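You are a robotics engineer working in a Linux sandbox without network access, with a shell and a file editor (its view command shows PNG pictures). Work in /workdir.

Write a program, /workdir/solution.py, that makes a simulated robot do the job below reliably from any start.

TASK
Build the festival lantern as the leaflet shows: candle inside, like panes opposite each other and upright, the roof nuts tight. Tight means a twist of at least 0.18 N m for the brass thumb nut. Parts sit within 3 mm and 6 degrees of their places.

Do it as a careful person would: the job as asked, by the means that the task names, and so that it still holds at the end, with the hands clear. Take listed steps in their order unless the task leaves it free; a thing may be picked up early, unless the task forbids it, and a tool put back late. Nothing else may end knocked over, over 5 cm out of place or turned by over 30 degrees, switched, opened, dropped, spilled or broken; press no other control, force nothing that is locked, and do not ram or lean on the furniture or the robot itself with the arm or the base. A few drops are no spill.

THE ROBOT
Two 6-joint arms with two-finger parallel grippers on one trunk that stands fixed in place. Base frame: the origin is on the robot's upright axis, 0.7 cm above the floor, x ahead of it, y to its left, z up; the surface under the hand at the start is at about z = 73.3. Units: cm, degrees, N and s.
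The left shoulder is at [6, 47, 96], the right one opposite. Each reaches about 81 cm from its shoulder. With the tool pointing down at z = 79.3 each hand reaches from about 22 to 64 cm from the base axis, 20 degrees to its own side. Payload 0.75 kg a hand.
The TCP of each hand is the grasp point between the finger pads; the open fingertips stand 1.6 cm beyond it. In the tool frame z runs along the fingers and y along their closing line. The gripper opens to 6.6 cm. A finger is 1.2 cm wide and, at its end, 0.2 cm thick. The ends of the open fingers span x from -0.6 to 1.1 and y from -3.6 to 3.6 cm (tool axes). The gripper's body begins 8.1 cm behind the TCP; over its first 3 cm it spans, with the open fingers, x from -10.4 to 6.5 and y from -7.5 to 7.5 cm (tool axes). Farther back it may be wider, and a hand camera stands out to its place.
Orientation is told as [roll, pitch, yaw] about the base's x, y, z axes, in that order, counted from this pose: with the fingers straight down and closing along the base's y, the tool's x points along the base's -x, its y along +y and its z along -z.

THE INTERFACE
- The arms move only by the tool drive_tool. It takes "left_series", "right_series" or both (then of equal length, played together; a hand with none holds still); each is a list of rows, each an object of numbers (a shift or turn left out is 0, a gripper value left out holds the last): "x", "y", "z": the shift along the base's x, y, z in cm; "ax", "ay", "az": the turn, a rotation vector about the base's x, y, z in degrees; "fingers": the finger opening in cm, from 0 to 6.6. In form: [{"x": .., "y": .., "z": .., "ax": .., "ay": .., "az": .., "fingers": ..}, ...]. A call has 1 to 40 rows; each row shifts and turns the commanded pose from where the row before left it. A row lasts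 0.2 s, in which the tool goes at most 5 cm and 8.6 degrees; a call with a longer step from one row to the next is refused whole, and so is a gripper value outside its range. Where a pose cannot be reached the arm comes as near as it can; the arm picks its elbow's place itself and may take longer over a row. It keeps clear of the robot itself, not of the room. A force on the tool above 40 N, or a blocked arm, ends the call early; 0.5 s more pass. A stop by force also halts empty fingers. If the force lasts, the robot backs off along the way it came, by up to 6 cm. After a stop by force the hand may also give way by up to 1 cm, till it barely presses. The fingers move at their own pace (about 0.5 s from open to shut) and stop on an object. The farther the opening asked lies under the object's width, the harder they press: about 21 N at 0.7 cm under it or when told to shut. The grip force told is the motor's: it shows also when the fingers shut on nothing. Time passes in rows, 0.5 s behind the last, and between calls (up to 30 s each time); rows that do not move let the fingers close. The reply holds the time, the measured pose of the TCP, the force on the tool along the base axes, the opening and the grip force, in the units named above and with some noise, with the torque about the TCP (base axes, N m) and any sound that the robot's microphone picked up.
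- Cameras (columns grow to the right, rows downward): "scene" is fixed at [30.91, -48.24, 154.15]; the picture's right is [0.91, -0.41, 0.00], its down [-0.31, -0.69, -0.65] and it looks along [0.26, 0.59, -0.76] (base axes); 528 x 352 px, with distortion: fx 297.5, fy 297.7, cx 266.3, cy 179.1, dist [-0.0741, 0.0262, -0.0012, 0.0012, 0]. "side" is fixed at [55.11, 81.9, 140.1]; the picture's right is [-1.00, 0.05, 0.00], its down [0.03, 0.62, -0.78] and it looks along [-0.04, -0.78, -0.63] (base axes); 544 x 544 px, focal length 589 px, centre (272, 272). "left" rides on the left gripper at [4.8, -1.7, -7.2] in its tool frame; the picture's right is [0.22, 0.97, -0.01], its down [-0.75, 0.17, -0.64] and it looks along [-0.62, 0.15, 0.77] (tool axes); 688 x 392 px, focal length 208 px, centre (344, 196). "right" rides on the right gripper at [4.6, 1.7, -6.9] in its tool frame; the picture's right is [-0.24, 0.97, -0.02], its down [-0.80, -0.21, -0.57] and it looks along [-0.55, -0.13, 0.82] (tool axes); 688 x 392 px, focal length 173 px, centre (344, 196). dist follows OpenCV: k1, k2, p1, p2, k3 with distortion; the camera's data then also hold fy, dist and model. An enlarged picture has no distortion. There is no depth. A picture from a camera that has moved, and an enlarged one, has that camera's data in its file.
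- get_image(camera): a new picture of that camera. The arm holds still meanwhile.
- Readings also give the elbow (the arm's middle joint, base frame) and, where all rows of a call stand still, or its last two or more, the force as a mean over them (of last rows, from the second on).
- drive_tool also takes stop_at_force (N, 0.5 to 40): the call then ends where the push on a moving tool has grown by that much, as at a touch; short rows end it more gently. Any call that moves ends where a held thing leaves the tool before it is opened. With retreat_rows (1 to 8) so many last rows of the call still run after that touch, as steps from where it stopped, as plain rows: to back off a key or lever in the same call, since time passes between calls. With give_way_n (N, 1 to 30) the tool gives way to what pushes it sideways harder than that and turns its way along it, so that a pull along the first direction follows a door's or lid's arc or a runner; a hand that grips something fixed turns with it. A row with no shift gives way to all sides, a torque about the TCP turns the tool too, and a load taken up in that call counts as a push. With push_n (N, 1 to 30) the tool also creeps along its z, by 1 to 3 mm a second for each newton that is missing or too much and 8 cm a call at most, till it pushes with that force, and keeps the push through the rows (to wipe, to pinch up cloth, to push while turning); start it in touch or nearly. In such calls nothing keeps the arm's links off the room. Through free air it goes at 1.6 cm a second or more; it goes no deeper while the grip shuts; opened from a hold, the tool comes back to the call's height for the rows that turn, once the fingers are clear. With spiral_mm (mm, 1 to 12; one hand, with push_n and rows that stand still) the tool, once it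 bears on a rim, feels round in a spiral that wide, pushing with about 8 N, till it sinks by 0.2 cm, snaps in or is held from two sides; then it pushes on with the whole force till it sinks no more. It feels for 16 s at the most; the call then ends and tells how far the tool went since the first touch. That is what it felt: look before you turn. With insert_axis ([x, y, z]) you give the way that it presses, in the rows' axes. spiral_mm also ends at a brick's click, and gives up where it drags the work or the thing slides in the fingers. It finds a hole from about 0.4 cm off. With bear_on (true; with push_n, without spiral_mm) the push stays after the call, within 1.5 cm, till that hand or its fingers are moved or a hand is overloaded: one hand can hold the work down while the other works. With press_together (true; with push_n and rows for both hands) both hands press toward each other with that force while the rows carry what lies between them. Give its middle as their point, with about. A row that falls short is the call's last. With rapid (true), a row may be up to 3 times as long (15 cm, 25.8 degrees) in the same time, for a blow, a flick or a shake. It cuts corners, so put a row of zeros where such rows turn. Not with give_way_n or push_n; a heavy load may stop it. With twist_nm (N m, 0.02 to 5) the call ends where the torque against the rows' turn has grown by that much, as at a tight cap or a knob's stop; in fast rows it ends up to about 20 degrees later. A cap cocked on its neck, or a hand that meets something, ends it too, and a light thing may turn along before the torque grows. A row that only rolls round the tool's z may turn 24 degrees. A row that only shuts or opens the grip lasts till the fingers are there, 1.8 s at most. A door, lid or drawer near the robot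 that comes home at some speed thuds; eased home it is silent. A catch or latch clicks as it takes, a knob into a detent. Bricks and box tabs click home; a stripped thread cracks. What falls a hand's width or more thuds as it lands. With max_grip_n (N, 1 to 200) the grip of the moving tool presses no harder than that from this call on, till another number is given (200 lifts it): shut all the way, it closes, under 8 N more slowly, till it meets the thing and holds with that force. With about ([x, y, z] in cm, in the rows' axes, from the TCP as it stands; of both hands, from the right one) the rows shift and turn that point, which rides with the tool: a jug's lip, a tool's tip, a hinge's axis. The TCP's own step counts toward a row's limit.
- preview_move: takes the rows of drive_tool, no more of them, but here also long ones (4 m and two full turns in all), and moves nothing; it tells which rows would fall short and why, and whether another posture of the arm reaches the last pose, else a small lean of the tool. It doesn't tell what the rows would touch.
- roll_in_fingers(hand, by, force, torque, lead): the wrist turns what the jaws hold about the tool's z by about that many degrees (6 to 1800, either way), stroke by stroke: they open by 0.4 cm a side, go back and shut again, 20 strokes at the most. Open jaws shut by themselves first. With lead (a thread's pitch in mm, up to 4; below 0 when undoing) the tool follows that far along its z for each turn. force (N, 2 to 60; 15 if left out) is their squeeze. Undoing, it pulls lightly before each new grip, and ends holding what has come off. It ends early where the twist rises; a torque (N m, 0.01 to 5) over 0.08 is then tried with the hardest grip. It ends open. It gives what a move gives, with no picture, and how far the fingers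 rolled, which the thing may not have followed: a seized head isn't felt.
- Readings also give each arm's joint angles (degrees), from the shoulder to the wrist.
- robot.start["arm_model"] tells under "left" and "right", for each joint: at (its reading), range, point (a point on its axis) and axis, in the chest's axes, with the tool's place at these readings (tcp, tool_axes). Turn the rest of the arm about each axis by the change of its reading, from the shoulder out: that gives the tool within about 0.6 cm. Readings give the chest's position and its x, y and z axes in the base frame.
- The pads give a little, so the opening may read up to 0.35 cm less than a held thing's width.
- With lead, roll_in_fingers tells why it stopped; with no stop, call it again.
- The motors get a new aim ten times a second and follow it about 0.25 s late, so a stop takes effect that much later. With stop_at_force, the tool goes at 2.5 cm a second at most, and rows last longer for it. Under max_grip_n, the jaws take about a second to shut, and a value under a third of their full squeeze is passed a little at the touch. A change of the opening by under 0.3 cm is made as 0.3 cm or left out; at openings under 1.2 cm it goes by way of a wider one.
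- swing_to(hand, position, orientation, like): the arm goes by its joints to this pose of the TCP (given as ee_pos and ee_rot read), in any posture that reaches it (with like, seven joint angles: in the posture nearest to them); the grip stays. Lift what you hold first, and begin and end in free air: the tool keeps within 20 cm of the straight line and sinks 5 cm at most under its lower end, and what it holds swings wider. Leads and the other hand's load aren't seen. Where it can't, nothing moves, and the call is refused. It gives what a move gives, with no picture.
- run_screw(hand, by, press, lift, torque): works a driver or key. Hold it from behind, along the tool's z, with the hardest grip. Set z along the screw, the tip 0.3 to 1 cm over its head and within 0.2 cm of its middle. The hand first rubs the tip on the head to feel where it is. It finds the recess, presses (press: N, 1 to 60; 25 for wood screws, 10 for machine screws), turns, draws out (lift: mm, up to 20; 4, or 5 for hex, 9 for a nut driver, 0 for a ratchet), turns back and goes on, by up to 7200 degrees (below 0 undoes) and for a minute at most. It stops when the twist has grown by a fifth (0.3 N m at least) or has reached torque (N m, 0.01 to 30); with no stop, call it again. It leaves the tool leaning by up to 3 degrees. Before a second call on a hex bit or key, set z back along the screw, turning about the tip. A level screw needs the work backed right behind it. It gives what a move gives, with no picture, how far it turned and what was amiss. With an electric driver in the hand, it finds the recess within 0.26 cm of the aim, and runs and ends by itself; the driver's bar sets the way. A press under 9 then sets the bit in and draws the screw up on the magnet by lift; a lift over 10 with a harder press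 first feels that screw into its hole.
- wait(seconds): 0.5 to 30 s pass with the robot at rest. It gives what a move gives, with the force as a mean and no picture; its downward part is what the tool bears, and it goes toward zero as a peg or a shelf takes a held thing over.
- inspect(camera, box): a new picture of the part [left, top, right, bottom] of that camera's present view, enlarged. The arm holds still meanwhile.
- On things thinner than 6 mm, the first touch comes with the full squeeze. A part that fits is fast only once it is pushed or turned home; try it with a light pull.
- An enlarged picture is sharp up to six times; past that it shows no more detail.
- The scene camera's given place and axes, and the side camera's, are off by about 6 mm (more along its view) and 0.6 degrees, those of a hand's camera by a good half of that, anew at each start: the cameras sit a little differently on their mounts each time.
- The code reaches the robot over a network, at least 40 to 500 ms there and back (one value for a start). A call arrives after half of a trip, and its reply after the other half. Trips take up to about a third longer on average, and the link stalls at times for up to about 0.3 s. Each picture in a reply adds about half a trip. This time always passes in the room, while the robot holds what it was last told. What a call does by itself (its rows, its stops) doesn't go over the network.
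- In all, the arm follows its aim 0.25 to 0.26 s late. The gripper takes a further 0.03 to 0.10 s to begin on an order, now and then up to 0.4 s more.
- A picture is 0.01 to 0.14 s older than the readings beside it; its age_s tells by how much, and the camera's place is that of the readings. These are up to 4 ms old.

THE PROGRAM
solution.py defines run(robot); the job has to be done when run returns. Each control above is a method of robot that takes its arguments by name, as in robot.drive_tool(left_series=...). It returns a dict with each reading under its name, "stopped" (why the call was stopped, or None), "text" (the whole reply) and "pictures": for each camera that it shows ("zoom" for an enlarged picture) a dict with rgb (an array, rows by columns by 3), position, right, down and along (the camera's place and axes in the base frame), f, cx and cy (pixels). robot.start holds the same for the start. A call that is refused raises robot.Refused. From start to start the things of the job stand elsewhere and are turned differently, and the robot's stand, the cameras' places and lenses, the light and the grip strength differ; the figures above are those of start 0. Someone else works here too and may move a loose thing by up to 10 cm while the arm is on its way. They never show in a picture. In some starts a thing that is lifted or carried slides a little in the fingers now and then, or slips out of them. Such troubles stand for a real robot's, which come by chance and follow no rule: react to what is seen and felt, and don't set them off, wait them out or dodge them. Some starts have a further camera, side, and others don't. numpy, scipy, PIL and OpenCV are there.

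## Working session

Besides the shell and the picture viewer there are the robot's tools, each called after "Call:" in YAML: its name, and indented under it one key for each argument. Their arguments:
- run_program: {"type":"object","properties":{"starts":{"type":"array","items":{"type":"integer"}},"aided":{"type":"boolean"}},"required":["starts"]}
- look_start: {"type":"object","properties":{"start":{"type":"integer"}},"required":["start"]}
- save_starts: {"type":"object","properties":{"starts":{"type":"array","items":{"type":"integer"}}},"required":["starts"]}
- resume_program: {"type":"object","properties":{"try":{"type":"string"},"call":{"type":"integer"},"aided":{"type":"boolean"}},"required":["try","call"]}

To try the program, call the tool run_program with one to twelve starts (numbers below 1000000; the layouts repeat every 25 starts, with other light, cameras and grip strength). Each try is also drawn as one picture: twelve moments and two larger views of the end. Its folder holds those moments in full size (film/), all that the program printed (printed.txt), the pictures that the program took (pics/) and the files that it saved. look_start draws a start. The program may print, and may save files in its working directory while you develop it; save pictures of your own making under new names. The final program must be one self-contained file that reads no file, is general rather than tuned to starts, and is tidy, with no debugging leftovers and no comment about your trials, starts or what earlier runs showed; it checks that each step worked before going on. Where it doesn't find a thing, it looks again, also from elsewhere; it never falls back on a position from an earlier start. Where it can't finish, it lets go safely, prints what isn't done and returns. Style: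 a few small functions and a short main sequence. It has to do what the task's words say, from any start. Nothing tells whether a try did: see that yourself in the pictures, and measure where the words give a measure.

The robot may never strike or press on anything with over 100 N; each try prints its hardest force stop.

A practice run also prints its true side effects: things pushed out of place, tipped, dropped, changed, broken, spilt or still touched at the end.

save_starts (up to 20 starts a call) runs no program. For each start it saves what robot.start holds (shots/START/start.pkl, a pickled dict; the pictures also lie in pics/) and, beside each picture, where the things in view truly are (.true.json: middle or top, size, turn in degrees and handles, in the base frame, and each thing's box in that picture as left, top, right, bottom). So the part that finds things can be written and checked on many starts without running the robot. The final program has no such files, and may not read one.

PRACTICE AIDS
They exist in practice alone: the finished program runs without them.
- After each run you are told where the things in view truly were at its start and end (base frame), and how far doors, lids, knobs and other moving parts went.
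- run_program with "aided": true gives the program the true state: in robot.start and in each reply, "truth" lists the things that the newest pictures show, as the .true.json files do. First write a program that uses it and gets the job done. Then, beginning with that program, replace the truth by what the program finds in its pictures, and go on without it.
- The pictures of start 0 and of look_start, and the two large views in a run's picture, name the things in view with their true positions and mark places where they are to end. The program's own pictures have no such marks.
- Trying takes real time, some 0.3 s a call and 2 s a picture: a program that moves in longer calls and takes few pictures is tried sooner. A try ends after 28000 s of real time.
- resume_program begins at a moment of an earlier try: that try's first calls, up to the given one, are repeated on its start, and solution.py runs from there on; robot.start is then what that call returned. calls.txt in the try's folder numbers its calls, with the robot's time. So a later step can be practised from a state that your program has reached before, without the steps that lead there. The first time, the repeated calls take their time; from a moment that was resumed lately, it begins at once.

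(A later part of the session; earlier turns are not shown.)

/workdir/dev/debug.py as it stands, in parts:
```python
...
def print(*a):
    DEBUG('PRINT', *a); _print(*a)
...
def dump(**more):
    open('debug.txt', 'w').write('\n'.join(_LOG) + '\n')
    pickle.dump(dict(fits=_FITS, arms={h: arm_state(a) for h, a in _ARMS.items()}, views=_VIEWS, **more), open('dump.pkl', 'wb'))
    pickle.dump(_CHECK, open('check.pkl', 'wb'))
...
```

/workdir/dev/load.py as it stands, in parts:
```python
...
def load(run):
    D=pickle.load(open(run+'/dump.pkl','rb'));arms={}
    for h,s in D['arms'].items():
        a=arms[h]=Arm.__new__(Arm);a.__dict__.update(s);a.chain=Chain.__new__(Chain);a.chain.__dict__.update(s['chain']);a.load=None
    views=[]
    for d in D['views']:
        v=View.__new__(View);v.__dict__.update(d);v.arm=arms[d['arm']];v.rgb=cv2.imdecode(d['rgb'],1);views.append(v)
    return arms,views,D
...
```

```bash
cd /workdir && cat src/c_calib.py src/d_shapes.py src/e_fit.py src/f_find.py
```

```text
# ---------------------------------------------------------------- calibration

# How far an arm's joint zeros (6), its camera's seat (shift 3, turn 3) and its place (3) may be off.
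CALIBRATION_SPREAD = np.tile([0.8, 0.4, 0.6, 3, 2, 6, 0.35, 0.35, 0.4, 0.3, 0.3, 0.01, 0.4, 0.4, 0.4], 2)


def landmarks(view):
    """Rays through the distinctive spots of a picture, and what each spot looks like."""
    grey = cv2.cvtColor(view.rgb, cv2.COLOR_RGB2GRAY)
    grey = cv2.resize(cv2.convertScaleAbs(grey, alpha=130 / np.percentile(grey, 70)), None, fx=2, fy=2,
                      interpolation=cv2.INTER_CUBIC)
    spots, looks = cv2.SIFT_create(1500, contrastThreshold=0.015).detectAndCompute(grey, None)
    pixels = (np.array([spot.pt for spot in spots]) + 0.25) / 2
    rays = np.c_[(pixels - view.centre) / view.focal, np.ones(len(pixels))]
    free = ~behind_fingers(view, carry(view.camera, rays * 30))
    return unit(rays[free]), np.sqrt(looks / looks.sum(1, keepdims=True))[free]


def like_spots(first, second):
    """The index pairs of the spots that look clearly most alike in two pictures."""
    distance = 1 - first @ second.T
    best, runner_up = np.partition(distance, 1, axis=1)[:, :2].T
    a, b = np.arange(len(first)), distance.argmin(1)
    return np.c_[a, b][(best < 0.55 * runner_up) & (distance.argmin(0)[b] == a)]


def calibrate(arms, views):
    """Finds the joints' zeros and the cameras' seats that make the rays of all pictures meet."""
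    rays, looks = zip(*map(landmarks, views))
    counts = [len(bundle) for bundle in rays]
    rays, owner, first = np.concatenate(rays), np.repeat(range(len(views)), counts), np.cumsum([0, *counts])
    pairs = np.concatenate([like_spots(looks[i], looks[j]) + first[[i, j]]
                            for i, j in itertools.combinations(range(len(views)), 2)])

    def lines(x, spots):
        for arm, errors in zip(arms, x.reshape(2, -1)):
            arm.correct(errors)
        for view in views:
            view.camera = view.arm.camera(view.angles)
        cameras = np.array([view.camera for view in views])[owner[spots]]
        return cameras[:, :3, 3], np.einsum("nij,nj->ni", cameras[:, :3, :3], rays[spots])

    def pair_misses(x):
        (eye_a, a), (eye_b, b) = lines(x, pairs[:, 0]), lines(x, pairs[:, 1])
        plane_a, plane_b = np.cross(eye_a - eye_b, a), np.cross(eye_a - eye_b, b)
        return np.degrees((plane_a * b).sum(1) / length(np.c_[plane_a, plane_b]))

    def meeting(x):
        eyes, ways = lines(x, spots)
        across = np.eye(3) - ways[:, None] * ways[:, :, None]
        points = np.linalg.solve((members @ across.reshape(-1, 9)).reshape(-1, 3, 3) + 1e-9 * np.eye(3),
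                                 (members @ np.einsum("nij,nj->ni", across, eyes))[..., None])[track, :, 0]
        return points, np.degrees(unit(points - eyes) - ways)

    x = np.zeros(len(CALIBRATION_SPREAD))
    for tolerance in np.geomspace(6, 0.1, 12):
        misses, jacobian = slopes(pair_misses, x)
        x = fit_step(x, misses, jacobian, 0.2 / (tolerance ** 2 + misses ** 2), CALIBRATION_SPREAD)
    for tolerance in (0.6, 0.4, 0.25, 0.15, 0.1, 0.1, 0.1, 0.1):
        spots, links = np.unique(pairs[np.abs(pair_misses(x)) < 0.25], return_inverse=True)
        graph = sparse.coo_array((np.ones(len(links)), links.T), shape=(len(spots),) * 2)
        track = sparse.csgraph.connected_components(graph, directed=False)[1]
        members = sparse.csr_array((np.ones(len(track)), (track, range(len(track)))))
        misses, jacobian = slopes(lambda x: meeting(x)[1].ravel(), x)
        worst = ndimage.maximum(length(misses.reshape(-1, 3)), track, track)
        weights = (tolerance / (tolerance ** 2 + worst ** 2 / 4)) ** 2
        x = fit_step(x, misses, jacobian, np.repeat(weights, 3), CALIBRATION_SPREAD)
    DEBUG("calib", len(pairs), len(spots), (worst < 0.3).mean(), np.bincount(np.bincount(track[worst < 0.3]))[2:8], "\n", x.reshape(2, 15))


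# ---------------------------------------------------------------- shapes

def box(x, y=None):
    return np.array([(1, -1), (1, 1), (-1, 1), (-1, -1)]) * (x, x if y is None else y)


def disc(radius, sides=24, phase=0.0):
    angles = (np.arange(sides) + phase) * 2 * np.pi / sides
    return radius * np.c_[np.cos(angles), np.sin(angles)]


class Solid:
    """A body spanned by outlines at rising heights.

    Its `edges` are rows of: point, direction, the normals of the two faces that meet there.
    Its `planes` bound its convex hull; a hollow one is a bore, which hides nothing.
    """

    def __init__(self, *levels, at=(0, 0), hollow=False, spacing=0.4):
        rings = np.array([np.c_[outline + np.array(at), np.full(len(outline), z)] for outline, z in levels])
        rings = rings[:, ::-1] if hollow else rings
        ahead = np.roll(rings, -1, 1)
        sides = unit(np.cross(ahead[:-1] - rings[:-1], rings[1:] - rings[:-1]))
        up = np.broadcast_to([0.0, 0, 1], sides[:1].shape)
        faces = np.concatenate([-up, sides, up])
        across = np.stack([rings, ahead, faces[:-1], faces[1:]], 2).reshape(-1, 4, 3)
        along = np.stack([rings[:-1], rings[1:], np.roll(sides, 1, 1), sides], 2).reshape(-1, 4, 3)
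        edges = []
        for a, b, first, second in across[-len(rings[0]):] if hollow else np.concatenate([across, along]):
            count = max(1, round(length(b - a) / spacing))
            edges += [(a + (b - a) * (k + 0.5) / count, unit(b - a), first, second) for k in range(count)]
        self.edges, self.corners = np.array(edges), rings.reshape(-1, 3)
        self.planes = None if hollow else np.unique(ConvexHull(self.corners).equations.round(5), axis=0)


class Shape:
    """Solids that look the same after a turn by `period` (0 if round) and have a telling rim at the height `rim`."""

    def __init__(self, *solids, rim=0.0, period=0):
        self.rim, self.period = rim, period
        self.edges = np.concatenate([solid.edges for solid in solids])
        self.corners = np.concatenate([solid.corners for solid in solids])
        self.hulls = [solid.planes for solid in solids if solid.planes is not None]
        self.height, self.radius = self.corners[:, 2].max(), length(self.corners[:, :2]).max()

    def joined(self, other, at):
        """This shape with another one built on at the given pose."""
        both, edges = copy.copy(self), other.edges @ at[:3, :3].T
        edges[:, 0] += at[:3, 3]
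        both.edges, both.corners = np.r_[self.edges, edges], np.r_[self.corners, carry(at, other.corners)]
        both.hulls = self.hulls + [planes @ inverse(at) for planes in other.hulls]
        return both

    def clearance(self, placed, points):
        """About how far the nearest of the points lies outside this shape, so placed."""
        local = carry(inverse(placed), points).T
        return min((planes[:, :3] @ local + planes[:, 3:]).max(0).min(initial=99) for planes in self.hulls)

    def hides(self, placed, eye, points, margin=-0.03):
        """Which points this shape, so placed, hides from the eye."""
        eye, points = carry(inverse(placed), eye), carry(inverse(placed), points)
        hidden = np.zeros(len(points), bool)
        for planes in self.hulls:
            rates = planes[:, :3] @ (points - eye).T + 1e-9
            crossings = (margin - planes @ np.r_[eye, 1])[:, None] / rates
            hidden |= np.where(rates < 0, crossings, 0).max(0) < np.where(rates > 0, crossings, 1).min(0)
        return hidden


# The parts at their usual size; the lantern's scale is measured.
RODS, FLOOR, POST_HEIGHT, EAVES = box(5.5), 2.2, 11.5, 0.6
GROOVED = np.concatenate([np.array([(1.1, -1.1), (1.1, -0.25), (0.7, -0.25), (0.7, 0.25), (1.1, 0.25)])
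                          @ pose(turn=(0, 0, -angle))[:2, :2] for angle in range(0, 360, 90)])
BASE = Shape(Solid((box(7.8), 0), (box(7.8), 1.1), (box(7.2), FLOOR)),
             Solid((disc(2.42), FLOOR), (disc(2.42), 3.1)), Solid((disc(2.12), FLOOR), (disc(2.12), 3.1), hollow=True),
             *[Solid((box(0.4), FLOOR), (box(0.4), 12.85), (box(0.27), 13.5), at=rod) for rod in RODS],
             *[Solid((disc(0.3, 12), 13.5), (disc(0.3, 12), 15.05), (disc(0.21, 12), 15.2), at=rod, spacing=0.15)
               for rod in RODS], rim=FLOOR, period=90)
POST = Shape(Solid((GROOVED, 0), (GROOVED, POST_HEIGHT), spacing=0.2),
             Solid((box(0.43), 0), (box(0.43), POST_HEIGHT), hollow=True, spacing=0.2), rim=POST_HEIGHT, period=90)
PANE = Shape(Solid((box(4.72, 0.2), 0), (box(4.72, 0.2), 11.4), spacing=0.2), rim=11.4, period=180)
CANDLE = Shape(Solid((disc(1.88, 32), 0), (disc(1.88, 32), 5.5)),
               Solid((disc(0.3, 12), 5.5), (disc(0.43, 12), 6.2), (disc(0.08, 12), 7.3)), rim=5.5)
ROOF = Shape(Solid((box(7.8), 0), (box(7.8), EAVES)),
             *[Solid((disc(0.37, 12), 0), (disc(0.37, 12), EAVES), at=rod, hollow=True) for rod in RODS],
             Solid((disc(4.1, 8, 0.5), EAVES), (disc(4.1, 8, 0.5), 0.87)),
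             Solid((disc(1.12), 3.85), (disc(1.12), 5.45), (disc(0.98), 5.75), (disc(0.6), 5.95), (disc(0.1), 6)),
             rim=EAVES, period=90)
NUT = Shape(Solid((disc(1.22, 32), 0), (disc(1.22, 32), 1.2), (disc(0.6, 32), 1.72), (disc(0.1, 32), 1.85)), rim=1.2)
FINGER = Shape(Solid((box(1.87, 0.9) + (0, 1.35), -3.4), (box(0.5, 0.05) + (0.37, 0.05), 1.55)),
               Solid((box(3.5, 2.5) + (-1, 3), -9), (box(2.65, 1.1) + (0.15, 1.65), -5), (box(2.3, 1) + (0.3, 1.45), -3.8)))
BOARD = Shape(Solid((box(11.5, 12), 0), (box(11.5, 12), 1)))
WRIST = Shape(Solid((box(9, 8) - (2, 0), -20), (box(9, 8) - (2, 0), -8)),
              Solid((box(2.5, 4.3) + (5, 0), -8), (box(2.5, 4.3) + (5, 0), -5.3)))


# ---------------------------------------------------------------- fitting shapes to pictures

@dataclass(eq=False)
class Part:
    """A thing of the job; its pose is that of the middle of its foot."""

    name: str
    shape: Shape
    pose: np.ndarray
    scale: float = 1.0
    pivot: np.ndarray = field(default_factory=pose)
    origin: np.ndarray = None

    @property
    def placed(self):
        return self.pose * [self.scale, self.scale, self.scale, 1]

    def changed(self, step):
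        """Shifted, turned and grown by the seven numbers of the step, which count in the pivot's axes."""
        change = self.pivot @ pose(step[:3], step[3:6]) @ inverse(self.pivot)
        return replace(self, pose=self.pose @ change, scale=self.scale + step[6])

    @property
    def corners(self):
        return carry(self.placed, self.shape.corners)

    @property
    def points(self):
        return carry(self.placed, self.shape.edges[::2, 0])

    @property
    def spot(self):
        return self.pose[:2, 3]

    def covers(self, spot):
        """Whether nothing else can stand at the spot."""
        return self.shape.clearance(self.placed, [(*spot, self.pose[2, 3] + 0.3)]) < 1.1


def finger_poses(gap):
    return [np.diag([1, side, 1, 1]) @ pose((0, gap / 2, 0)) for side in (1, -1)]


def behind_fingers(view, points):
    return np.any([FINGER.hides(view.tool @ finger, view.camera[:3, 3], points, 0.1)
                   for finger in finger_poses(view.gap)], axis=0)


class Outline:
    """The edges of a part that one view can show, and how they move in its picture with a step of the part."""

    def __init__(self, part, view, others, most):
        eye, chance = view.camera[:3, 3], np.random.default_rng(0)
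        point, direction, first, second = part.shape.edges.transpose(1, 0, 2)
        sight = unit(carry(inverse(part.placed), eye) - point)
        facing = np.sort([(first * sight).sum(1), (second * sight).sum(1)], axis=0)
        seen = (facing[1] > 0) & ((facing[0] < 0) | ((first * second).sum(1) < 0.75))
        world = carry(part.placed, point)
        seen &= view.shows(view.project(world)) & (length(np.cross(sight, direction)) > chance.random(len(seen)))
        seen[seen] = ~behind_fingers(view, world[seen])
        for other in [part, *others]:
            seen[seen] = ~other.shape.hides(other.placed, eye, world[seen])
        chosen = chance.permutation(np.flatnonzero(seen))[:most]
        self.view, self.pixel = view, length(world[chosen] - eye) / view.focal
        self.pixels, self.slopes = slopes(lambda step: view.project(carry(part.changed(step).placed, point[chosen])),
                                          np.zeros(7))
        ahead = view.project(carry(part.placed, (point + 0.01 * direction)[chosen]))
        self.normals = unit(ahead - self.pixels)[:, ::-1] * (1, -1)

    def match(self, steps, tolerance):
        """After each step, for each edge: the way to the picture's nearest like edge, its slopes, and how it fits."""
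        pixels = self.pixels[:, None] + (self.slopes @ steps.T).transpose(0, 2, 1)
        normals = np.broadcast_to(self.normals[:, None], pixels.shape)
        tree, marked = self.view.edges
        apart, nearest = tree.query(self.view.keyed(pixels, normals), eps=0.3)
        width = np.maximum(tolerance / self.pixel, 0.7)[:, None]
        across = ((tree.data[nearest, :2] - pixels) * normals).sum(2) / width
        loose = apart / (2 * width + self.view.focal / 250)
        rates = np.einsum("nk,nkj->nj", self.normals, self.slopes) / width
        return across, rates, marked[nearest] / (1 + across ** 2 + loose ** 4)


def polish(outlines, steps, centre, spread, tolerances):
    """Lets the steps lay the outlines on the pictures' edges; gives the best one and the share of edges it meets."""
    for tolerance in tolerances:
        across, rates, fits = map(np.concatenate, zip(*(outline.match(steps, tolerance) for outline in outlines)))
        best = np.argsort(-fits.sum(0))[:1 + len(steps) // 2]
        weighted = (0.3 * fits.T[best, None]) ** 2 * rates.T
        pull = weighted @ across.T[best, :, None] + ((centre - steps[best]) / spread ** 2)[..., None]
        steps = steps[best] + np.linalg.solve(weighted @ rates + np.diag(spread ** -2), pull)[..., 0]
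    return steps[0], fits[:, best[0]].sum() / (len(fits) + 5)


def fit(part, views, spread, others=(), tries=300):
    """The part as the views show it, within about `spread` of its present pose, and the share of its edges seen."""
    spread, centre = np.maximum(spread, 1e-4), np.zeros(7)
    others = [other for other in others if other is not part]
    for most, count, reach, tolerances in [(300, tries, 1, (0.3, 0.25, 0.2, 0.15, 0.1, 0.07, 0.05, 0.05)),
                                           (600, tries // 8, 0.4, (0.15, 0.1, 0.07, 0.05, 0.05)),
                                           (2000, 1, 0, (0.06, 0.04, 0.03, 0.03, 0.05))]:
        outlines = [Outline(part, view, others, most // len(views)) for view in views]
        steps = np.random.default_rng(0).uniform(-reach, reach, (count, 7)) * spread
        step, agreement = polish(outlines, steps * np.tanh(np.arange(count) / 5)[:, None], centre, spread, tolerances)
        part, centre = part.changed(step), centre - step
    return part, agreement


# ---------------------------------------------------------------- finding parts

CELL, MAP_CORNER, MAP_CELLS = 0.25, np.array([18, -64]), (256, 512)


def spectrum_of_strokes(points, directions, weights):
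    """Draws short strokes on a map of the table, as doubled angles, and gives the map's Fourier transform."""
    drawing = np.zeros(MAP_CELLS, np.complex64)
    cells = np.round(points / CELL).astype(int) % MAP_CELLS
    np.add.at(drawing, tuple(cells.T), weights * (unit(directions) @ [1, 1j]) ** 2)
    return fft.fft2(drawing)


def level_edges(views, z):
    """The edges of all views laid on the level z, where those that truly lie at that level add up."""
    strokes = []
    for view in views:
        tree, marked = view.edges
        pixels, angle = tree.data[:, :2], np.arctan2(tree.data[:, 3], tree.data[:, 2]) / 2
        points = view.lay(pixels, z)
        directions = view.lay(pixels + np.c_[-np.sin(angle), np.cos(angle)], z) - points
        mapped = np.all((points > MAP_CORNER) & ((points - MAP_CORNER) / CELL < MAP_CELLS), axis=1)
        strokes.append((points - MAP_CORNER, directions, mapped * marked * np.minimum(length(directions), 0.15)))
    return ndimage.fourier_gaussian(spectrum_of_strokes(*map(np.concatenate, zip(*strokes))), 0.7)


def likely_places(part, views, feet, scales, count):
    """The poses, with the foot at one of the given heights, in which the part's rim meets the most edges."""
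    shape = part.shape
    rim = shape.edges[np.isclose(shape.edges[:, 0, 2], shape.rim)]
    guesses, best, chosen = [], np.zeros(MAP_CELLS), np.zeros(MAP_CELLS, int)
    for foot, scale in itertools.product(feet, scales):
        edges = level_edges(views, foot + shape.rim * scale)
        for yaw in yaw_of(part.pose) - shape.period / 2 + np.arange(0, shape.period or 1, 3):
            points, directions = carry(pose(turn=(0, 0, yaw)), rim[:, :2])[..., :2].transpose(1, 0, 2)
            score = fft.ifft2(edges * spectrum_of_strokes(points * scale, directions, 1).conj()).real
            chosen[score > best], best = len(guesses), np.maximum(best, score)
            guesses.append((foot, scale, yaw))
    peaks = np.argwhere(best == ndimage.maximum_filter(best, 13))
    for cell in peaks[np.argsort(-best[tuple(peaks.T)])[:count]]:
        foot, scale, yaw = guesses[chosen[tuple(cell)]]
        yield replace(part, pose=upright((*(MAP_CORNER + cell * CELL), foot), yaw), scale=scale,
                      pivot=pose((0, 0, shape.rim)))


def best_views(part, views, count=8):
    """The views that show the most of a part from nearest."""
    def worth(view):
        corners = part.corners[::max(1, len(part.corners) // 20)]
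        seen = view.shows(view.project(corners)) & ~behind_fingers(view, corners)
        return seen.mean() / length(corners - view.camera[:3, 3]).mean()
    return sorted(views, key=worth)[-count:]


def find(part, views, feet, scales, most=1, others=()):
    """Up to so many standing parts of this kind that the views show clearly, apart from the others."""
    spread = (0.3, 0.3, 0.3, 2 if part.shape is PANE else 0.3, 0.3, 4, 0.02 * (len(scales) > 1))
    sure, likely = [], []
    for guess in likely_places(part, views, feet, scales, 90):
        if len(sure) < most and not any(other.covers(guess.spot) for other in [*others, *sure]):
            guess, agreement = fit(guess, best_views(guess, views), spread, others, 40)
            DEBUG("find", part.name, guess.pose[:3, 3], agreement)
            likely.append((agreement, guess))
            sure += [guess] * (agreement > 0.4).item()
    for agreement, guess in sorted(likely, key=lambda pair: -pair[0]):
        if agreement > 0.32 and not any(other.covers(guess.spot) for other in sure):
            sure.append(guess)
    return sure[:most]


def is_red(pane, views):
    """Whether the upper margin of a pane is red rather than yellow."""
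    margin = carry(pane.placed, [(x, 0, 11.1) for x in range(-4, 5)])
    colours = []
    for view in best_views(pane, views):
        pixels = view.project(margin)
        column, row = pixels[view.shows(pixels) & ~behind_fingers(view, margin)].round().astype(int).T
        colours += list(view.rgb[row, column] + 1.0)
    red, green, _ = np.transpose(colours)
    DEBUG("colour", np.median(green / red))
    return np.median(green / red) < 0.65
```

```bash
cd /workdir && cat src/g_bench.py src/h_plan.py
```

```text
# ---------------------------------------------------------------- the bench

@dataclass
class Kind:
    """How a kind of part is handled: the grasp's height and width, and how deep the part sinks into its seat."""

    shape: Shape
    grasp: float
    width: float
    entry: float


KINDS = {"base": Kind(BASE, 8.5, 0.8, 0), "candle": Kind(CANDLE, 4.9, 3.76, 0.9), "post": Kind(POST, 10, 2.2, 13),
         "red pane": Kind(PANE, 9.7, 0.4, POST_HEIGHT), "yellow pane": Kind(PANE, 9.7, 0.4, POST_HEIGHT),
         "roof": Kind(ROOF, 4.7, 2.24, 1.5), "nut": Kind(NUT, 0.95, 2.44, 0.35)}

# The leaflet's parts in their order, each with its place on the base.
WALLS = [pose(turn=(0, 0, yaw)) @ pose((0, 5.5, FLOOR)) for yaw in (0, 180, 90, 270)]
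LEAFLET = [("candle", pose((0, 0, FLOOR))), *[("post", pose((*rod, FLOOR))) for rod in RODS],
           *zip(("red pane", "red pane", "yellow pane", "yellow pane"), WALLS),
           ("roof", pose((0, 0, FLOOR + POST_HEIGHT))),
           *[("nut", pose((*rod, FLOOR + POST_HEIGHT + EAVES))) for rod in RODS]]


def built(count):
    """The lantern's shape with so many of the leaflet's parts on it."""
    shape = BASE
    for name, place in LEAFLET[:count]:
        shape = shape.joined(KINDS[name].shape, place)
        if name == "roof":
            shape.rim = place[2, 3] + ROOF.rim
    return shape


class Bench:
    """The arms, and what is known of the things on the table."""

    def __init__(self, robot):
        self.arms = [Arm(robot, "left"), Arm(robot, "right")]
        self.lantern = self.board = None
        self.loose, self.done, self.surveys = [], 0, 0
        self.mishaps = (Failure, robot.Refused)

    def other(self, arm):
        return self.arms[arm is self.arms[0]]

    @property
    def parts(self):
        return [part for part in (self.lantern, self.board, *self.loose) if part]

    @property
    def missing(self):
        return Counter(name for name, _ in LEAFLET[self.done:]) - Counter(part.name for part in self.loose)

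    @property
    def ceiling(self):
        """A height at which a hand or its load clears everything."""
        return self.lantern.corners[:, 2].max() + 3.5 if self.lantern else 0

    def obstacles(self, *apart_from):
        return np.concatenate([part.points for part in self.parts if part not in apart_from])

    def seat(self, place):
        """The pose of a place on the lantern."""
        return self.lantern.pose @ upright(place[:3, 3] * self.lantern.scale, yaw_of(place))

    def park(self, arm):
        arm.stand(PARK, self.ceiling)

    def stand_back(self):
        """Frees the hands of all but the loads that they still have, and parks them."""
        for arm in sorted(self.arms, key=lambda arm: -abs(arm.tool[1, 3])):
            arm.set_fingers(0 if arm.load else max(2.9, arm.gap + 1.5))
            if arm.load and arm.gap < 0.4 * KINDS[arm.load.name].width:
                arm.load, arm.hold = None, PAD
            self.park(arm)

    def survey(self):
        """Pictures of the whole table from the empty hands, each time from other places."""
        shift = np.array([-3, 3, 1, 8, -6, 0]) * np.sin(self.surveys * np.array([1, 2, 1, 4, 1, 0]))
        views = []
        self.stand_back()
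        for arm in (arm for arm in self.arms if not arm.load):
            for station in STATIONS:
                arm.stand(station + shift, self.ceiling)
                views.append(arm.look())
        if not self.surveys:
            calibrate(self.arms, views)
        self.surveys += 1
        return views

    def find_lantern(self, views):
        if self.lantern:
            found = find(self.lantern, views, [self.table], [self.lantern.scale])
        else:
            found = find(Part("base", BASE, pose()), views, np.arange(72.2, 76, 0.4), np.arange(0.895, 1.12, 0.035))
        if not found:
            raise Failure("the base is not to be seen")
        self.lantern, self.table = found[0], found[0].pose[2, 3]

    def find_loose(self, views):
        self.loose, scale = [], self.lantern.scale
        for name in ("roof", "candle", "yellow pane", "post", "nut"):
            shape = KINDS[name].shape
            most = sum(KINDS[wanted].shape is shape for wanted, _ in LEAFLET[self.done:])
            feet = self.table + np.arange(-0.33, 1.5 if shape in (POST, PANE) else 0.5, 0.33)
            for part in find(Part(name, shape, pose()), views, feet, [scale], most, [self.lantern, *self.loose]):
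                self.loose.append(replace(part, name="red pane") if shape is PANE and is_red(part, views) else part)

    def take_stock(self):
        """Finds the lantern anew and, if both hands are empty, the loose parts; looks twice if some are missing."""
        views = self.survey()
        self.find_lantern(views)
        if not any(arm.load for arm in self.arms):
            self.find_loose(views)
            if self.missing:
                self.find_loose(views + self.survey())
            self.board = self.board or board_under(self.loose)
            self.clutter = sum(np.abs(fft.ifft2(level_edges(views, self.table + z))) for z in (0.5, 1.5, 3))
        DEBUG("stock", self.lantern.scale, [(p.name, p.pose[:3, 3].round(1).tolist()) for p in self.parts])


def board_under(parts):
    """The board, whose rails hold the panes in a row beside the posts."""
    panes, posts = ([part for part in parts if part.shape is shape] for shape in (PANE, POST))
    if len(panes) < 4 or not posts:
        raise Failure("not all of the panes and posts are to be seen")
    yaw = yaw_of(panes[0].pose)
    yaw += np.median([wrapped(yaw_of(pane.pose) - yaw, 180) for pane in panes])
    row = upright(np.mean([pane.pose[:3, 3] for pane in panes], 0), yaw)
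    side, scale = np.sign(sum(carry(inverse(row), post.pose[:3, 3])[0] for post in posts)), panes[0].scale
    return Part("board", BOARD, row @ pose((4.5 * side * scale, 0, -1.3)), scale)


# ---------------------------------------------------------------- planning

STATION = np.array([30, 4])  # where both hands reach all over the lantern
LEANS = sorted(range(-40, 51, 5), key=abs)


def opening_for(part):
    return max(2.9, KINDS[part.name].width * part.scale + 1.8)


def hand_for(part):
    left, right = finger_poses(opening_for(part))
    return WRIST.joined(FINGER, left).joined(FINGER, right)


def effort(bench, arm, hand, obstacles, tool, lift=0.0, tipping=0):
    """How awkward a pose of the tool is; infinite if it is blocked or, also when lifted, out of reach."""
    eased = arm.eased(tool, tipping)
    if eased is None or arm.eased(raised(tool, lift), tipping + 1) is None:
        return np.inf
    near = obstacles[length(obstacles - tool[:3, 3]) < 20]
    room = min(hand.clearance(eased, near), 2 * (carry(eased, hand.corners)[:, 2].min() - bench.table))
    if room < 0.1:
        return np.inf
    strain = np.abs(arm.posture(eased)) @ (0, 0, 0, 0.1, 0, 0.03)
    return strain + 4 * length(step_between(tool, eased)[3:]) + 60 * max(0, 0.8 - room)


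def plan_carry(bench, arm, part, target, entry):
    """The easiest way for an arm to take a part to a target: its cost, the grasp, and the part's like pose for it."""
    hand, obstacles = hand_for(part), bench.obstacles()
    turns = [pose(turn=(0, 0, yaw)) for yaw in range(0, 360, part.shape.period or 15)]
    tipping = 30 if part.shape is PANE else 0
    best = (np.inf, None, None)
    for lean, heading in itertools.product(LEANS, range(0, 90 if part.shape is ROOF else 1, 15)):
        if abs(lean) > best[0]:
            break
        grasp = hand_pose((0, 0, KINDS[part.name].grasp * part.scale), heading, lean) @ inverse(PAD)
        picks = [effort(bench, arm, hand, obstacles, part.pose @ turn @ grasp, 2, tipping) for turn in turns]
        if abs(lean) + min(picks) < best[0]:
            puts = [effort(bench, arm, hand, obstacles, target @ turn @ grasp, entry + 2) for turn in turns]
            if (cost := abs(lean) + min(picks) + min(puts)) < best[0]:
                pick, put = turns[np.argmin(picks)], turns[np.argmin(puts)]
                best = (cost, put @ grasp, part.pose @ pick @ put.T)
    return best


def choose(bench, options, entry=0.0):
    """The easiest of the options (arm, part, target), and its grasp."""
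    plans = [(*plan_carry(bench, *option, entry), *option) for option in options]
    cost, grasp, like_pose, arm, part, target = min(plans, key=lambda plan: plan[0])
    if cost == np.inf:
        raise OutOfReach(f"no hand can take the {part.name} there")
    part.pose = like_pose
    DEBUG("plan", part.name, arm.side, part.spot, "cost", cost, "lean", 180 - tilt_of(grasp), arm.posture(part.pose @ grasp), arm.posture(target @ grasp))
    return arm, part, target, grasp


def free_spot(bench, arm, part, keep_off):
    """A bare place on the table, well within the arm's reach and away from the given points."""
    spots = np.array(list(itertools.product(range(27, 50), range(-50, 51))))
    busy = ndimage.maximum_filter(ndimage.gaussian_filter(bench.clutter, 4), 25)
    cost = (length(spots - (31, 26 * arm.sign)) + 60 * busy[tuple(((spots - MAP_CORNER) / CELL).astype(int).T)]
            + 10 * np.maximum(0, part.shape.radius + 5 - KDTree(bench.obstacles(part)[:, :2]).query(spots)[0])
            + 10 * np.maximum(0, part.shape.radius + 21 - KDTree(keep_off).query(spots)[0]))
    return upright((*spots[cost.argmin()], bench.table))


def trail(base, rod, goal, bend):
    """The poses that the base takes when one of its rods is drawn along a curve toward a goal for the base."""
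    middle, first = base.spot @ [1, 1j], carry(base.placed, (*rod, 0))[:2] @ [1, 1j]
    reach, goal = abs(first - middle), goal @ [1, 1j]
    bulge = (middle + goal) / 2 + (goal - middle) * (0.6 * abs(bend) + 1j * bend)
    last = goal + reach * np.exp(1j * np.angle(goal - (middle + 2 * bulge) / 3))
    share = np.linspace(0, 1, 25)
    way = (1 - share) ** 2 * first + 2 * share * (1 - share) * bulge + share ** 2 * last
    headings = [np.angle(first - middle)]
    for step in np.diff(way):
        headings.append(headings[-1] + (step * np.exp(-1j * headings[-1])).imag / (2 * reach))
    middles, yaws = way - reach * np.exp(1j * np.array(headings)), np.degrees(headings - headings[0])
    return [upright((at.real, at.imag, base.pose[2, 3]), yaw_of(base.pose) + yaw) for at, yaw in zip(middles, yaws)]


def room_along(way, scale, points):
    """How far the points lie from the base's plate in each pose of its way."""
    return np.array([np.abs(carry(inverse(at), points)[:, :2]).max(1).min() for at in way]) - 7.8 * scale


def walls_effort(bench, station):
    """How awkward the worst of the panes' places is for the hand by the board, with the base at a station."""
    arm = min(bench.arms, key=lambda arm: length(arm.chain.shoulder[:2] - bench.board.spot))
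    top = np.array([0, 5.5, FLOOR + POST_HEIGHT + KINDS["red pane"].grasp]) * bench.lantern.scale + (0, 0.7, 2)
    return max(next((abs(lean) for lean, heading in itertools.product(LEANS, (0, 180)) if arm.eased(
        station @ pose(turn=(0, 0, side)) @ hand_pose(top, heading, lean) @ inverse(PAD), 0) is not None), 200)
               for side in range(0, 360, 90))


def plan_drag(bench):
    """How to draw the base to the station: the arm, its grasp on a rod, the base's way and the nuts that lie in it."""
    base, nuts = bench.lantern, [part for part in bench.loose if part.shape is NUT]
    fixed, hand, ways = bench.obstacles(base, *nuts), hand_for(base), []
    low = fixed[fixed[:, 2] < bench.table + 2.5]
    for rod in sorted(RODS, key=lambda rod: length(carry(base.placed, (*rod, 0))[:2] - STATION))[:2]:
        for *shift, bend in itertools.product(range(-6, 1), range(-10, 3, 2), np.linspace(-0.7, 0.7, 15)):
            way = trail(base, rod, STATION + shift, bend)
            room, end = room_along(way, base.scale, low), way[-1][:2, 3]
            blocking = [nut for nut in nuts
                        if room_along(way[::2], base.scale, nut.points)[1:].min() < 1.5 or length(nut.spot - end) < 19]
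            squeeze = np.minimum(2.5, room[0] + np.arange(len(way)) * 0.2) - room
            cost = (2 * length(end - STATION) + 60 * max(0, STATION[0] - 3.5 - end[0]) + 30 * squeeze.max(initial=0)
                    + 4 * len(blocking) + abs(wrapped(yaw_of(way[-1]) - yaw_of(way[0]))) / 10 + 5 * abs(bend))
            ways.append((cost, rod, way, blocking))
    best = (np.inf,)
    for cost, rod, way, blocking in sorted(ways, key=lambda option: option[0]):
        if cost > best[0]:
            break
        cost += walls_effort(bench, way[-1])
        for lean, heading, arm in itertools.product(range(5, 51, 5), range(0, 360, 90), bench.arms):
            grasp = hand_pose(np.r_[rod, KINDS["base"].grasp] * base.scale, heading, lean) @ inverse(PAD)
            total = cost + lean / 3
            for at in way[::3]:
                if total < best[0]:
                    total += effort(bench, arm, hand, np.r_[fixed, replace(base, pose=at).points], at @ grasp) / 20
            if total < best[0]:
                best = (total, arm, grasp, way, blocking)
    if best[0] == np.inf:
        raise OutOfReach("no hand can draw the base near")
    DEBUG("drag", best[0], best[1].side, "lean", 180 - tilt_of(best[2]), base.spot, yaw_of(base.pose), best[3][-1][:2, 3], yaw_of(best[3][-1]), len(best[4]), room_along(best[3], base.scale, low).min(), walls_effort(bench, best[3][-1]))
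    return best[1:]
```

```bash
cd /workdir && cat > /tmp/n2.py <<'E'
import pickle,numpy as np
np.set_printoptions(suppress=True,precision=2,linewidth=200)
R=pickle.load(open('/tmp/nut.pkl','rb'))
from itertools import groupby
for key,g in groupby(R,lambda r:(r['run'],r['k'])):
    g=[r for r in g if r['down']]
    if not g: continue
    r=g[0];ray=(r['nut'][:3,3]-r['cam'][:3,3])[:2];ray/=np.linalg.norm(ray);M=np.array([ray,[-ray[1],ray[0]]])
    o=g[0]['obs']
    print(key,r['side'][0],'sc %.2f'%r['scale'],'seat',o,'ray',ray,'lean %.0f'%np.degrees(np.arccos(-r['tool'][2,2])))
    for r in g[:6]:
        d=r['down'][-1]
        print('    obs',M@(r['obs']-o)[:2],'%.2f'%(r['obs']-o)[2],'own',M@(r['own']-o)[:2],'%.2f'%(r['own']-o)[2],'at',M@(r['own']+d[:3]-o)[:2],'z %.2f'%(r['own']+d[:3]-o)[2],'IN' if d[2]<.37 else '')
E
python3 /tmp/n2.py
```

```text
('042_start0', 1) r sc 0.99 seat [31.83 -3.13 88.12] ray [0.7  0.72] lean 0
    obs [0. 0.] 0.00 own [0.1  0.01] -0.00 at [0.26 0.09] z 0.44 
    obs [0.01 0.01] -0.01 own [0.1  0.01] -0.01 at [ 0.12 -0.07] z 0.08 IN
('042_start0', 2) r sc 0.99 seat [36.47  6.55 88.07] ray [-0.64 -0.77] lean 11
    obs [0. 0.] 0.00 own [-0.07  0.07] -0.03 at [-0.08  0.04] z 0.16 IN
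('042_start0', 3) r sc 0.99 seat [26.77 11.29 88.06] ray [0.64 0.77] lean 15
    obs [0. 0.] 0.00 own [ 0.16 -0.1 ] -0.02 at [ 0.31 -0.1 ] z 0.54 
    obs [-0.  0.] 0.01 own [ 0.17 -0.1 ] -0.01 at [0.62 0.03] z 0.42 
    obs [0.02 0.01] 0.01 own [ 0.16 -0.1 ] -0.02 at [ 0.07 -0.04] z 0.19 IN
    obs [-0.09  0.11] 0.01 own [ 0.05 -0.03] -0.02 at [ 0.3  -0.02] z 0.50 
    obs [-0.09  0.11] 0.01 own [ 0.06 -0.04] -0.01 at [0.02 0.06] z 0.49 
    obs [-0.09  0.1 ] 0.01 own [ 0.05 -0.01] -0.02 at [ 0.38 -0.01] z 0.48 
('042_start11', 1) r sc 1.06 seat [30.76 -6.37 88.84] ray [0.72 0.7 ] lean 0
    obs [0. 0.] 0.00 own [0.16 0.03] 0.01 at [0.22 0.02] z 0.18 IN
('042_start11', 3) r sc 1.06 seat [33.49  4.81 88.85] ray [0.7  0.71] lean 6
    obs [0. 0.] 0.00 own [ 0.11 -0.03] -0.02 at [ 0.28 -0.01] z 0.47 
    obs [-0.01  0.  ] 0.01 own [ 0.12 -0.05] 0.00 at [ 0.03 -0.03] z 0.28 IN
    obs [-0.05 -0.27] -0.01 own [ 0.06 -0.3 ] -0.01 at [-0.12 -0.34] z 0.25 IN
    obs [-0.05 -0.32] -0.02 own [ 0.09 -0.35] -0.01 at [ 0.23 -0.34] z 0.52 
    obs [-0.04 -0.32] -0.04 own [ 0.1  -0.33] -0.02 at [ 0.04 -0.31] z 0.19 IN
    obs [-0.07 -0.52] -0.01 own [ 0.05 -0.59] -0.01 at [ 0.07 -0.59] z 0.46 
('042_start11', 4) r sc 1.06 seat [22.61  7.49 88.84] ray [0.54 0.84] lean 1
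    obs [0. 0.] 0.00 own [ 0.14 -0.12] 0.03 at [ 0.23 -0.09] z 0.61 
    obs [0.01 0.01] -0.00 own [ 0.13 -0.09] 0.03 at [ 0.08 -0.21] z 0.61 
    obs [-0.  0.] 0.04 own [ 0.14 -0.12] 0.07 at [ 0.14 -0.13] z 0.62 
    obs [ 0.   -0.03] 0.02 own [ 0.15 -0.11] 0.05 at [ 0.29 -0.17] z 0.59 
    obs [ 0.03 -0.02] -0.00 own [ 0.14 -0.1 ] 0.03 at [ 0.19 -0.04] z 0.61 
    obs [0.02 0.  ] 0.01 own [ 0.13 -0.1 ] 0.04 at [ 0.15 -0.2 ] z 0.60 
('042_start14', 1) r sc 1.08 seat [36.29  6.49 90.37] ray [0.66 0.75] lean 15
    obs [0. 0.] 0.00 own [0.32 0.13] -0.01 at [0.39 0.09] z 0.49 
    obs [-0.01 -0.02] 0.04 own [0.3  0.15] 0.02 at [0.35 0.03] z 0.34 IN
    obs [ 0.12 -0.13] -0.01 own [ 0.21 -0.05] -0.02 at [ 0.1  -0.15] z 0.23 IN
    obs [ 0.05 -0.2 ] -0.04 own [ 0.18 -0.12] -0.04 at [ 0.43 -0.06] z 0.55 
    obs [ 0.08 -0.27] -0.04 own [ 0.21 -0.21] -0.03 at [ 0.09 -0.17] z 0.69 
    obs [ 0.04 -0.27] -0.03 own [ 0.15 -0.18] -0.04 at [ 0.25 -0.24] z 0.31 IN
('042_start14', 2) r sc 1.08 seat [36.67  4.69 90.38] ray [0.74 0.67] lean 9
    obs [0. 0.] 0.00 own [0.17 0.02] 0.01 at [0.19 0.08] z 0.34 IN
    obs [0.04 0.  ] 0.01 own [0.2  0.03] 0.00 at [0.28 0.08] z 0.38 
    obs [0.12 0.02] 0.08 own [0.31 0.02] 0.06 at [0.21 0.02] z 0.32 IN
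    obs [ 0.1  -0.02] 0.07 own [ 0.29 -0.02] 0.04 at [0.48 0.02] z 0.45 
    obs [ 0.09 -0.02] 0.06 own [ 0.31 -0.02] 0.04 at [0.34 0.05] z 0.52 
    obs [ 0.08 -0.08] 0.06 own [ 0.29 -0.06] 0.04 at [ 0.34 -0.25] z 0.41 
('042_start15', 1) r sc 0.96 seat [20.08 -0.84 87.45] ray [0.32 0.95] lean 0
    obs [0. 0.] 0.00 own [ 0.23 -0.07] -0.01 at [ 0.23 -0.15] z 0.56 
    obs [-0.02 -0.01] -0.01 own [ 0.22 -0.08] -0.02 at [ 0.22 -0.12] z 0.62 
    obs [-0.    0.02] -0.01 own [ 0.23 -0.1 ] -0.02 at [-0.01 -0.14] z 0.33 IN
    obs [-0.31 -0.17] -0.00 own [-0.31 -0.26] -0.01 at [-0.32 -0.3 ] z 0.29 IN
    obs [-0.83 -0.24] 0.11 own [-0.79 -0.32] 0.11 at [-0.7  -0.12] z 0.59 
('042_start15', 2) r sc 0.96 seat [19.12 -3.22 87.43] ray [0.48 0.88] lean 1
    obs [0. 0.] 0.00 own [ 0.1  -0.07] 0.02 at [0.34 0.01] z 1.38 
    obs [-0.81 -0.1 ] -0.04 own [-0.65 -0.14] -0.03 at [-0.61 -0.15] z 0.38 
    obs [-0.82 -0.07] -0.02 own [-0.69 -0.14] -0.02 at [-0.76 -0.05] z 0.35 
    obs [-0.81 -0.08] 0.00 own [-0.7  -0.14] -0.01 at [-0.76 -0.19] z -0.39 IN
('042_start15', 3) r sc 0.96 seat [28.72 -6.84 87.42] ray [0.66 0.75] lean 1
    obs [0. 0.] 0.00 own [0.07 0.01] 0.01 at [ 0.13 -0.06] z 0.22 IN
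    obs [-0.08  0.01] 0.01 own [0.03 0.02] 0.04 at [ 0.11 -0.02] z 0.24 IN
    obs [-0.08 -0.12] 0.02 own [-0.01 -0.11] 0.02 at [-0.01 -0.18] z 0.17 IN
('042_start15', 4) r sc 0.96 seat [31.92  2.75 87.45] ray [0.47 0.88] lean 0
    obs [0. 0.] 0.00 own [0.06 0.03] -0.02 at [0.19 0.08] z 0.35 
    obs [0.01 0.02] 0.02 own [0.05 0.03] -0.01 at [ 0.19 -0.16] z 0.02 IN
('042_start21', 1) l sc 1.00 seat [38.91  3.89 88.78] ray [ 0.72 -0.69] lean 0
    obs [0. 0.] 0.00 own [-0.02  0.02] -0.03 at [-0.05  0.02] z 0.21 IN
    obs [-0.02  0.02] 0.00 own [-0.07  0.09] -0.04 at [-0.06  0.08] z 0.22 IN
    obs [-0.08  0.13] -0.01 own [-0.11  0.2 ] -0.04 at [0.16 0.1 ] z 0.45 
    obs [-0.07  0.12] 0.00 own [-0.11  0.18] -0.03 at [-0.13  0.14] z 0.23 IN
    obs [-0.07  0.15] -0.03 own [0.01 0.09] -0.05 at [-0.02  0.13] z 0.22 IN
    obs [-0.05  0.16] -0.03 own [-0.    0.06] -0.04 at [0.18 0.04] z 0.50 
('042_start21', 2) l sc 1.00 seat [39.29  3.77 88.75] ray [ 0.72 -0.7 ] lean 0
    obs [0. 0.] 0.00 own [0.05 0.01] -0.02 at [0.12 0.01] z 0.47 
    obs [ 0.03 -0.02] -0.03 own [0.06 0.01] -0.04 at [ 0.11 -0.04] z 0.51 
    obs [ 0.04 -0.02] 0.00 own [0.07 0.02] -0.03 at [ 0.29 -0.04] z 0.43 
    obs [ 0.02 -0.02] 0.04 own [0.06 0.  ] -0.01 at [-0.07  0.01] z 0.27 IN
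    obs [-0.03  0.06] 0.01 own [-0.01  0.09] -0.03 at [0.01 0.02] z 0.28 IN
    obs [-0.02  0.06] 0.02 own [-0.01  0.08] -0.00 at [0.06 0.08] z 0.54 
```

```bash
cd /workdir && ls exp; grep -l spiral exp/* src_v1/* 2>/dev/null; cat > /tmp/n3.py <<'E'
import pickle,numpy as np,re
np.set_printoptions(suppress=True,precision=2,linewidth=200)
R=pickle.load(open('/tmp/nut.pkl','rb'));i=-1
for r in ['042_start%d'%s for s in (0,11,14,15,21)]:
    on=False;cur=None
    for l in open(f'runs/{r}/debug.txt'):
        w=l.split()
        if l.startswith('== step'): on=w[3]=='nut';cur=None
        if not on or not w: continue
        if w[0]=='seen': i+=1;cur=R[i];cur['tr']=[]
        if cur and len(w)>3 and w[1][0]=='t' and w[3][0]=='n' and len(cur['tr'])<2+len(cur['down']):
            b=[np.array([float(x) for x in s.replace(',',' ').split()]) for s in re.findall(r'\[([-\d. ,]+)\]',l)[:3]];cur['tr'].append(b)
pickle.dump(R,open('/tmp/nut.pkl','wb'))
for r in R[:40]:
    if not r['down']: continue
    ray=(r['nut'][:3,3]-r['cam'][:3,3])[:2];ray/=np.linalg.norm(ray);M=np.array([[*ray,0],[-ray[1],ray[0],0],[0,0,1]])
    off=r['down'][-1][:3]-r['tr'][-1][0]
    print(r['run'][9:],r['k'],' '.join('%s %.0f'%(M@(t[0]+off),t[2][2]) for t in r['tr']))
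E
python3 /tmp/n3.py
```

```text
cal22.py
e1.py
e10.py
e11.py
e12.py
e2.py
e3.py
e4.py
e5.py
e6.py
e7.py
e8.py
e9.py
lib.py
twist.py
0 1 [-0.1  -0.08  0.95] 0 [ 0.04 -0.03  0.59] 1 [0.12 0.06 0.43] 2 [0.16 0.08 0.44] 6
0 1 [0.   0.03 1.14] 2 [0.01 0.05 0.75] 1 [ 0.02 -0.01  0.44] 1 [-0.02 -0.09  0.14] 4 [ 0.02 -0.08  0.09] 11
0 2 [ 0.04 -0.    0.55] -2 [ 0.03 -0.    0.6 ] -2 [ 0.01 -0.02  0.2 ] 0 [ 0.01 -0.02  0.2 ] -1 [-0.02 -0.03  0.19] 4
0 3 [ 0.02 -0.04  1.07] 1 [ 0.05 -0.02  0.88] 1 [ 0.11 -0.01  0.56] 1 [ 0.16 -0.    0.56] 7
0 3 [ 0.01 -0.04  0.78] -0 [-0.07 -0.02  0.64] -1 [0.17 0.05 0.52] 2 [0.21 0.1  0.54] 3 [0.44 0.14 0.43] 6
0 3 [-0.08  0.02  0.8 ] 0 [-0.08 -0.01  0.49] 0 [-0.06 -0.    0.46] 0 [-0.09  0.06  0.21] 8
0 3 [0.26 0.07 1.55] -0 [ 0.18 -0.07  0.64] 1 [ 0.17 -0.06  0.53] 2 [0.26 0.02 0.52] 10
0 3 [-0.05  0.09  0.97] 0 [-0.06  0.09  0.62] 0 [-0.07  0.1   0.53] 2 [-0.08  0.1   0.53] 2 [-0.04  0.11  0.5 ] 11
0 3 [-0.1  -0.05  0.51] 1 [-0.1  -0.05  0.54] -3 [ 0.   -0.12  0.54] -0 [ 0.2  -0.04  0.52] 3 [0.33 0.   0.5 ] 10
0 3 [0.14 0.03 1.32] 1 [0.17 0.08 0.92] 1 [0.16 0.06 0.51] 6
0 3 [-0.12 -0.04  0.53] -0 [-0.06  0.05  0.44] -1 [-0.12  0.08  0.31] 0 [-0.06  0.1   0.32] 2 [-0.07  0.1   0.21] 10
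0 3 [0.01 0.02 0.74] 2 [-0.01 -0.    0.73] 2 [-0.02  0.01  0.72] 0 [0.04 0.03 0.69] 8
0 3 [-0.06 -0.06  1.07] 0 [ 0.08 -0.05  0.83] 0 [ 0.08 -0.05  0.82] 4 [ 0.12 -0.01  0.8 ] 6
0 3 [-0.01 -0.01  0.82] -1 [-0.02 -0.02  0.82] 3 [0.04 0.01 0.83] 7
0 3 [0.01 0.06 0.92] 1 [0.06 0.06 0.81] 0 [0.07 0.05 0.8 ] 4 [0.13 0.06 0.81] 6
0 3 [-0.07  0.03  1.22] -0 [-0.01  0.06  0.95] -1 [-0.03  0.05  0.77] 0 [-0.02  0.08  0.77] 5
0 3 [ 0.03 -0.07  1.08] -0 [ 0.08 -0.06  0.68] 1 [ 0.1  -0.07  0.69] -0 [ 0.08 -0.09  0.68] 5
0 3 [-0.1   0.    0.95] -1 [0.16 0.22 0.95] -2 [0.15 0.2  0.78] -0 [0.15 0.2  0.78] 6
0 3 [-0.07 -0.01  1.15] -0 [-0.14 -0.03  0.78] -2 [-0.06 -0.01  0.75] -0 [-0.04 -0.    0.76] 3
0 3 [-0.13  0.05  0.77] -2 [-0.04 -0.01  0.75] -1 [0.11 0.04 0.71] 1 [0.15 0.07 0.72] 5
0 3 [ 0.06 -0.02  0.69] -1 [0.08 0.   0.7 ] 1 [ 0.04 -0.03  0.85] -0 [-0.03 -0.02  0.66] 0
0 3 [-0.2  -0.11  0.9 ] 0 [-0.15 -0.1   0.77] -2 [ 0.03 -0.03  1.02] -0
0 3 [0.15 0.04 1.4 ] -1 [0.14 0.07 0.83] 1 [0.15 0.08 0.7 ] 2 [0.16 0.07 0.69] 5
0 3 [-0.13  0.05  0.65] 1 [-0.08  0.06  1.06] -1 [-0.09  0.07  0.65] 10
0 3 [ 0.01 -0.08  1.09] -1 [ 0.06 -0.05  0.72] 10 [ 0.05 -0.07  0.72] 4 [ 0.1  -0.05  0.72] 5
0 3 [ 0.1  -0.    1.07] 0 [0.13 0.06 0.71] 1 [0.13 0.1  0.91] 0
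0 3 [0.02 0.11 1.6 ] 0 [-0.15  0.06  0.58] 7 [-0.16  0.06  0.56] 8
0 3 [-0.1   0.    0.53] -0 [-0.06 -0.01  0.5 ] 4 [-0.04  0.    0.51] 3 [-0.01  0.03  0.53] 9
0 3 [-0.03  0.09  0.55] 5 [ 0.14 -0.    0.97] 0 [ 0.1  -0.06  0.59] 0 [ 0.2  -0.01  0.58] 4 [0.24 0.01 0.59] 4
0 3 [-0.04 -0.11  1.05] -1 [-0.19 -0.15  0.69] -0 [-0.01  0.    0.55] 0 [ 0.08 -0.05  0.63] 0
0 3 [0.05 0.09 0.68] 0 [0.05 0.06 0.9 ] -2 [0.02 0.   0.58] 0 [0.08 0.02 0.55] 9
0 3 [-0.05  0.14  1.65] 1 [-0.09  0.12  1.13] 0 [-0.11  0.13  0.45] 3 [-0.05  0.11  0.49] 5
0 3 [-0.08 -0.08  0.51] -0 [ 0.03 -0.03  0.57] -1 [ 0.05 -0.03  0.53] 2 [ 0.03 -0.05  0.53] -2 [0.13 0.01 0.5 ] 3
0 3 [0.17 0.08 1.24] -1 [0.14 0.07 0.62] 3 [-0.02  0.08  0.61] -2 [0.11 0.12 0.62] 9
0 3 [-0.13 -0.09  0.58] 0 [-0.16  0.    1.01] -2 [-0.16  0.09  0.53] -1 [-0.13  0.09  0.34] 3 [-0.12  0.1   0.34] 5
0 3 [0.01 0.08 0.67] 0 [0.01 0.06 0.48] 1 [0.02 0.06 0.48] 2 [0.11 0.08 0.49] 12
0 3 [0.04 0.01 0.99] -2 [-0.04 -0.03  0.67] -2 [-0.03 -0.04  0.54] -1 [ 0.04 -0.04  0.55] 3
0 3 [-0.15 -0.12  1.02] 0 [-0.03 -0.05  1.22] 0 [-0.07 -0.1   0.52] -0 [-0.03 -0.07  0.52] 1 [0.09 0.03 0.54] 11
0 3 [0.08 0.05 0.61] 0 [0.11 0.11 0.97] -2 [0.12 0.09 0.61] -2 [0.18 0.11 0.63] 0
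0 3 [ 0.06 -0.02  1.66] 1 [-0.02  0.06  1.1 ] -1 [-0.07  0.07  0.52] 4 [0.01 0.11 0.53] 11
```

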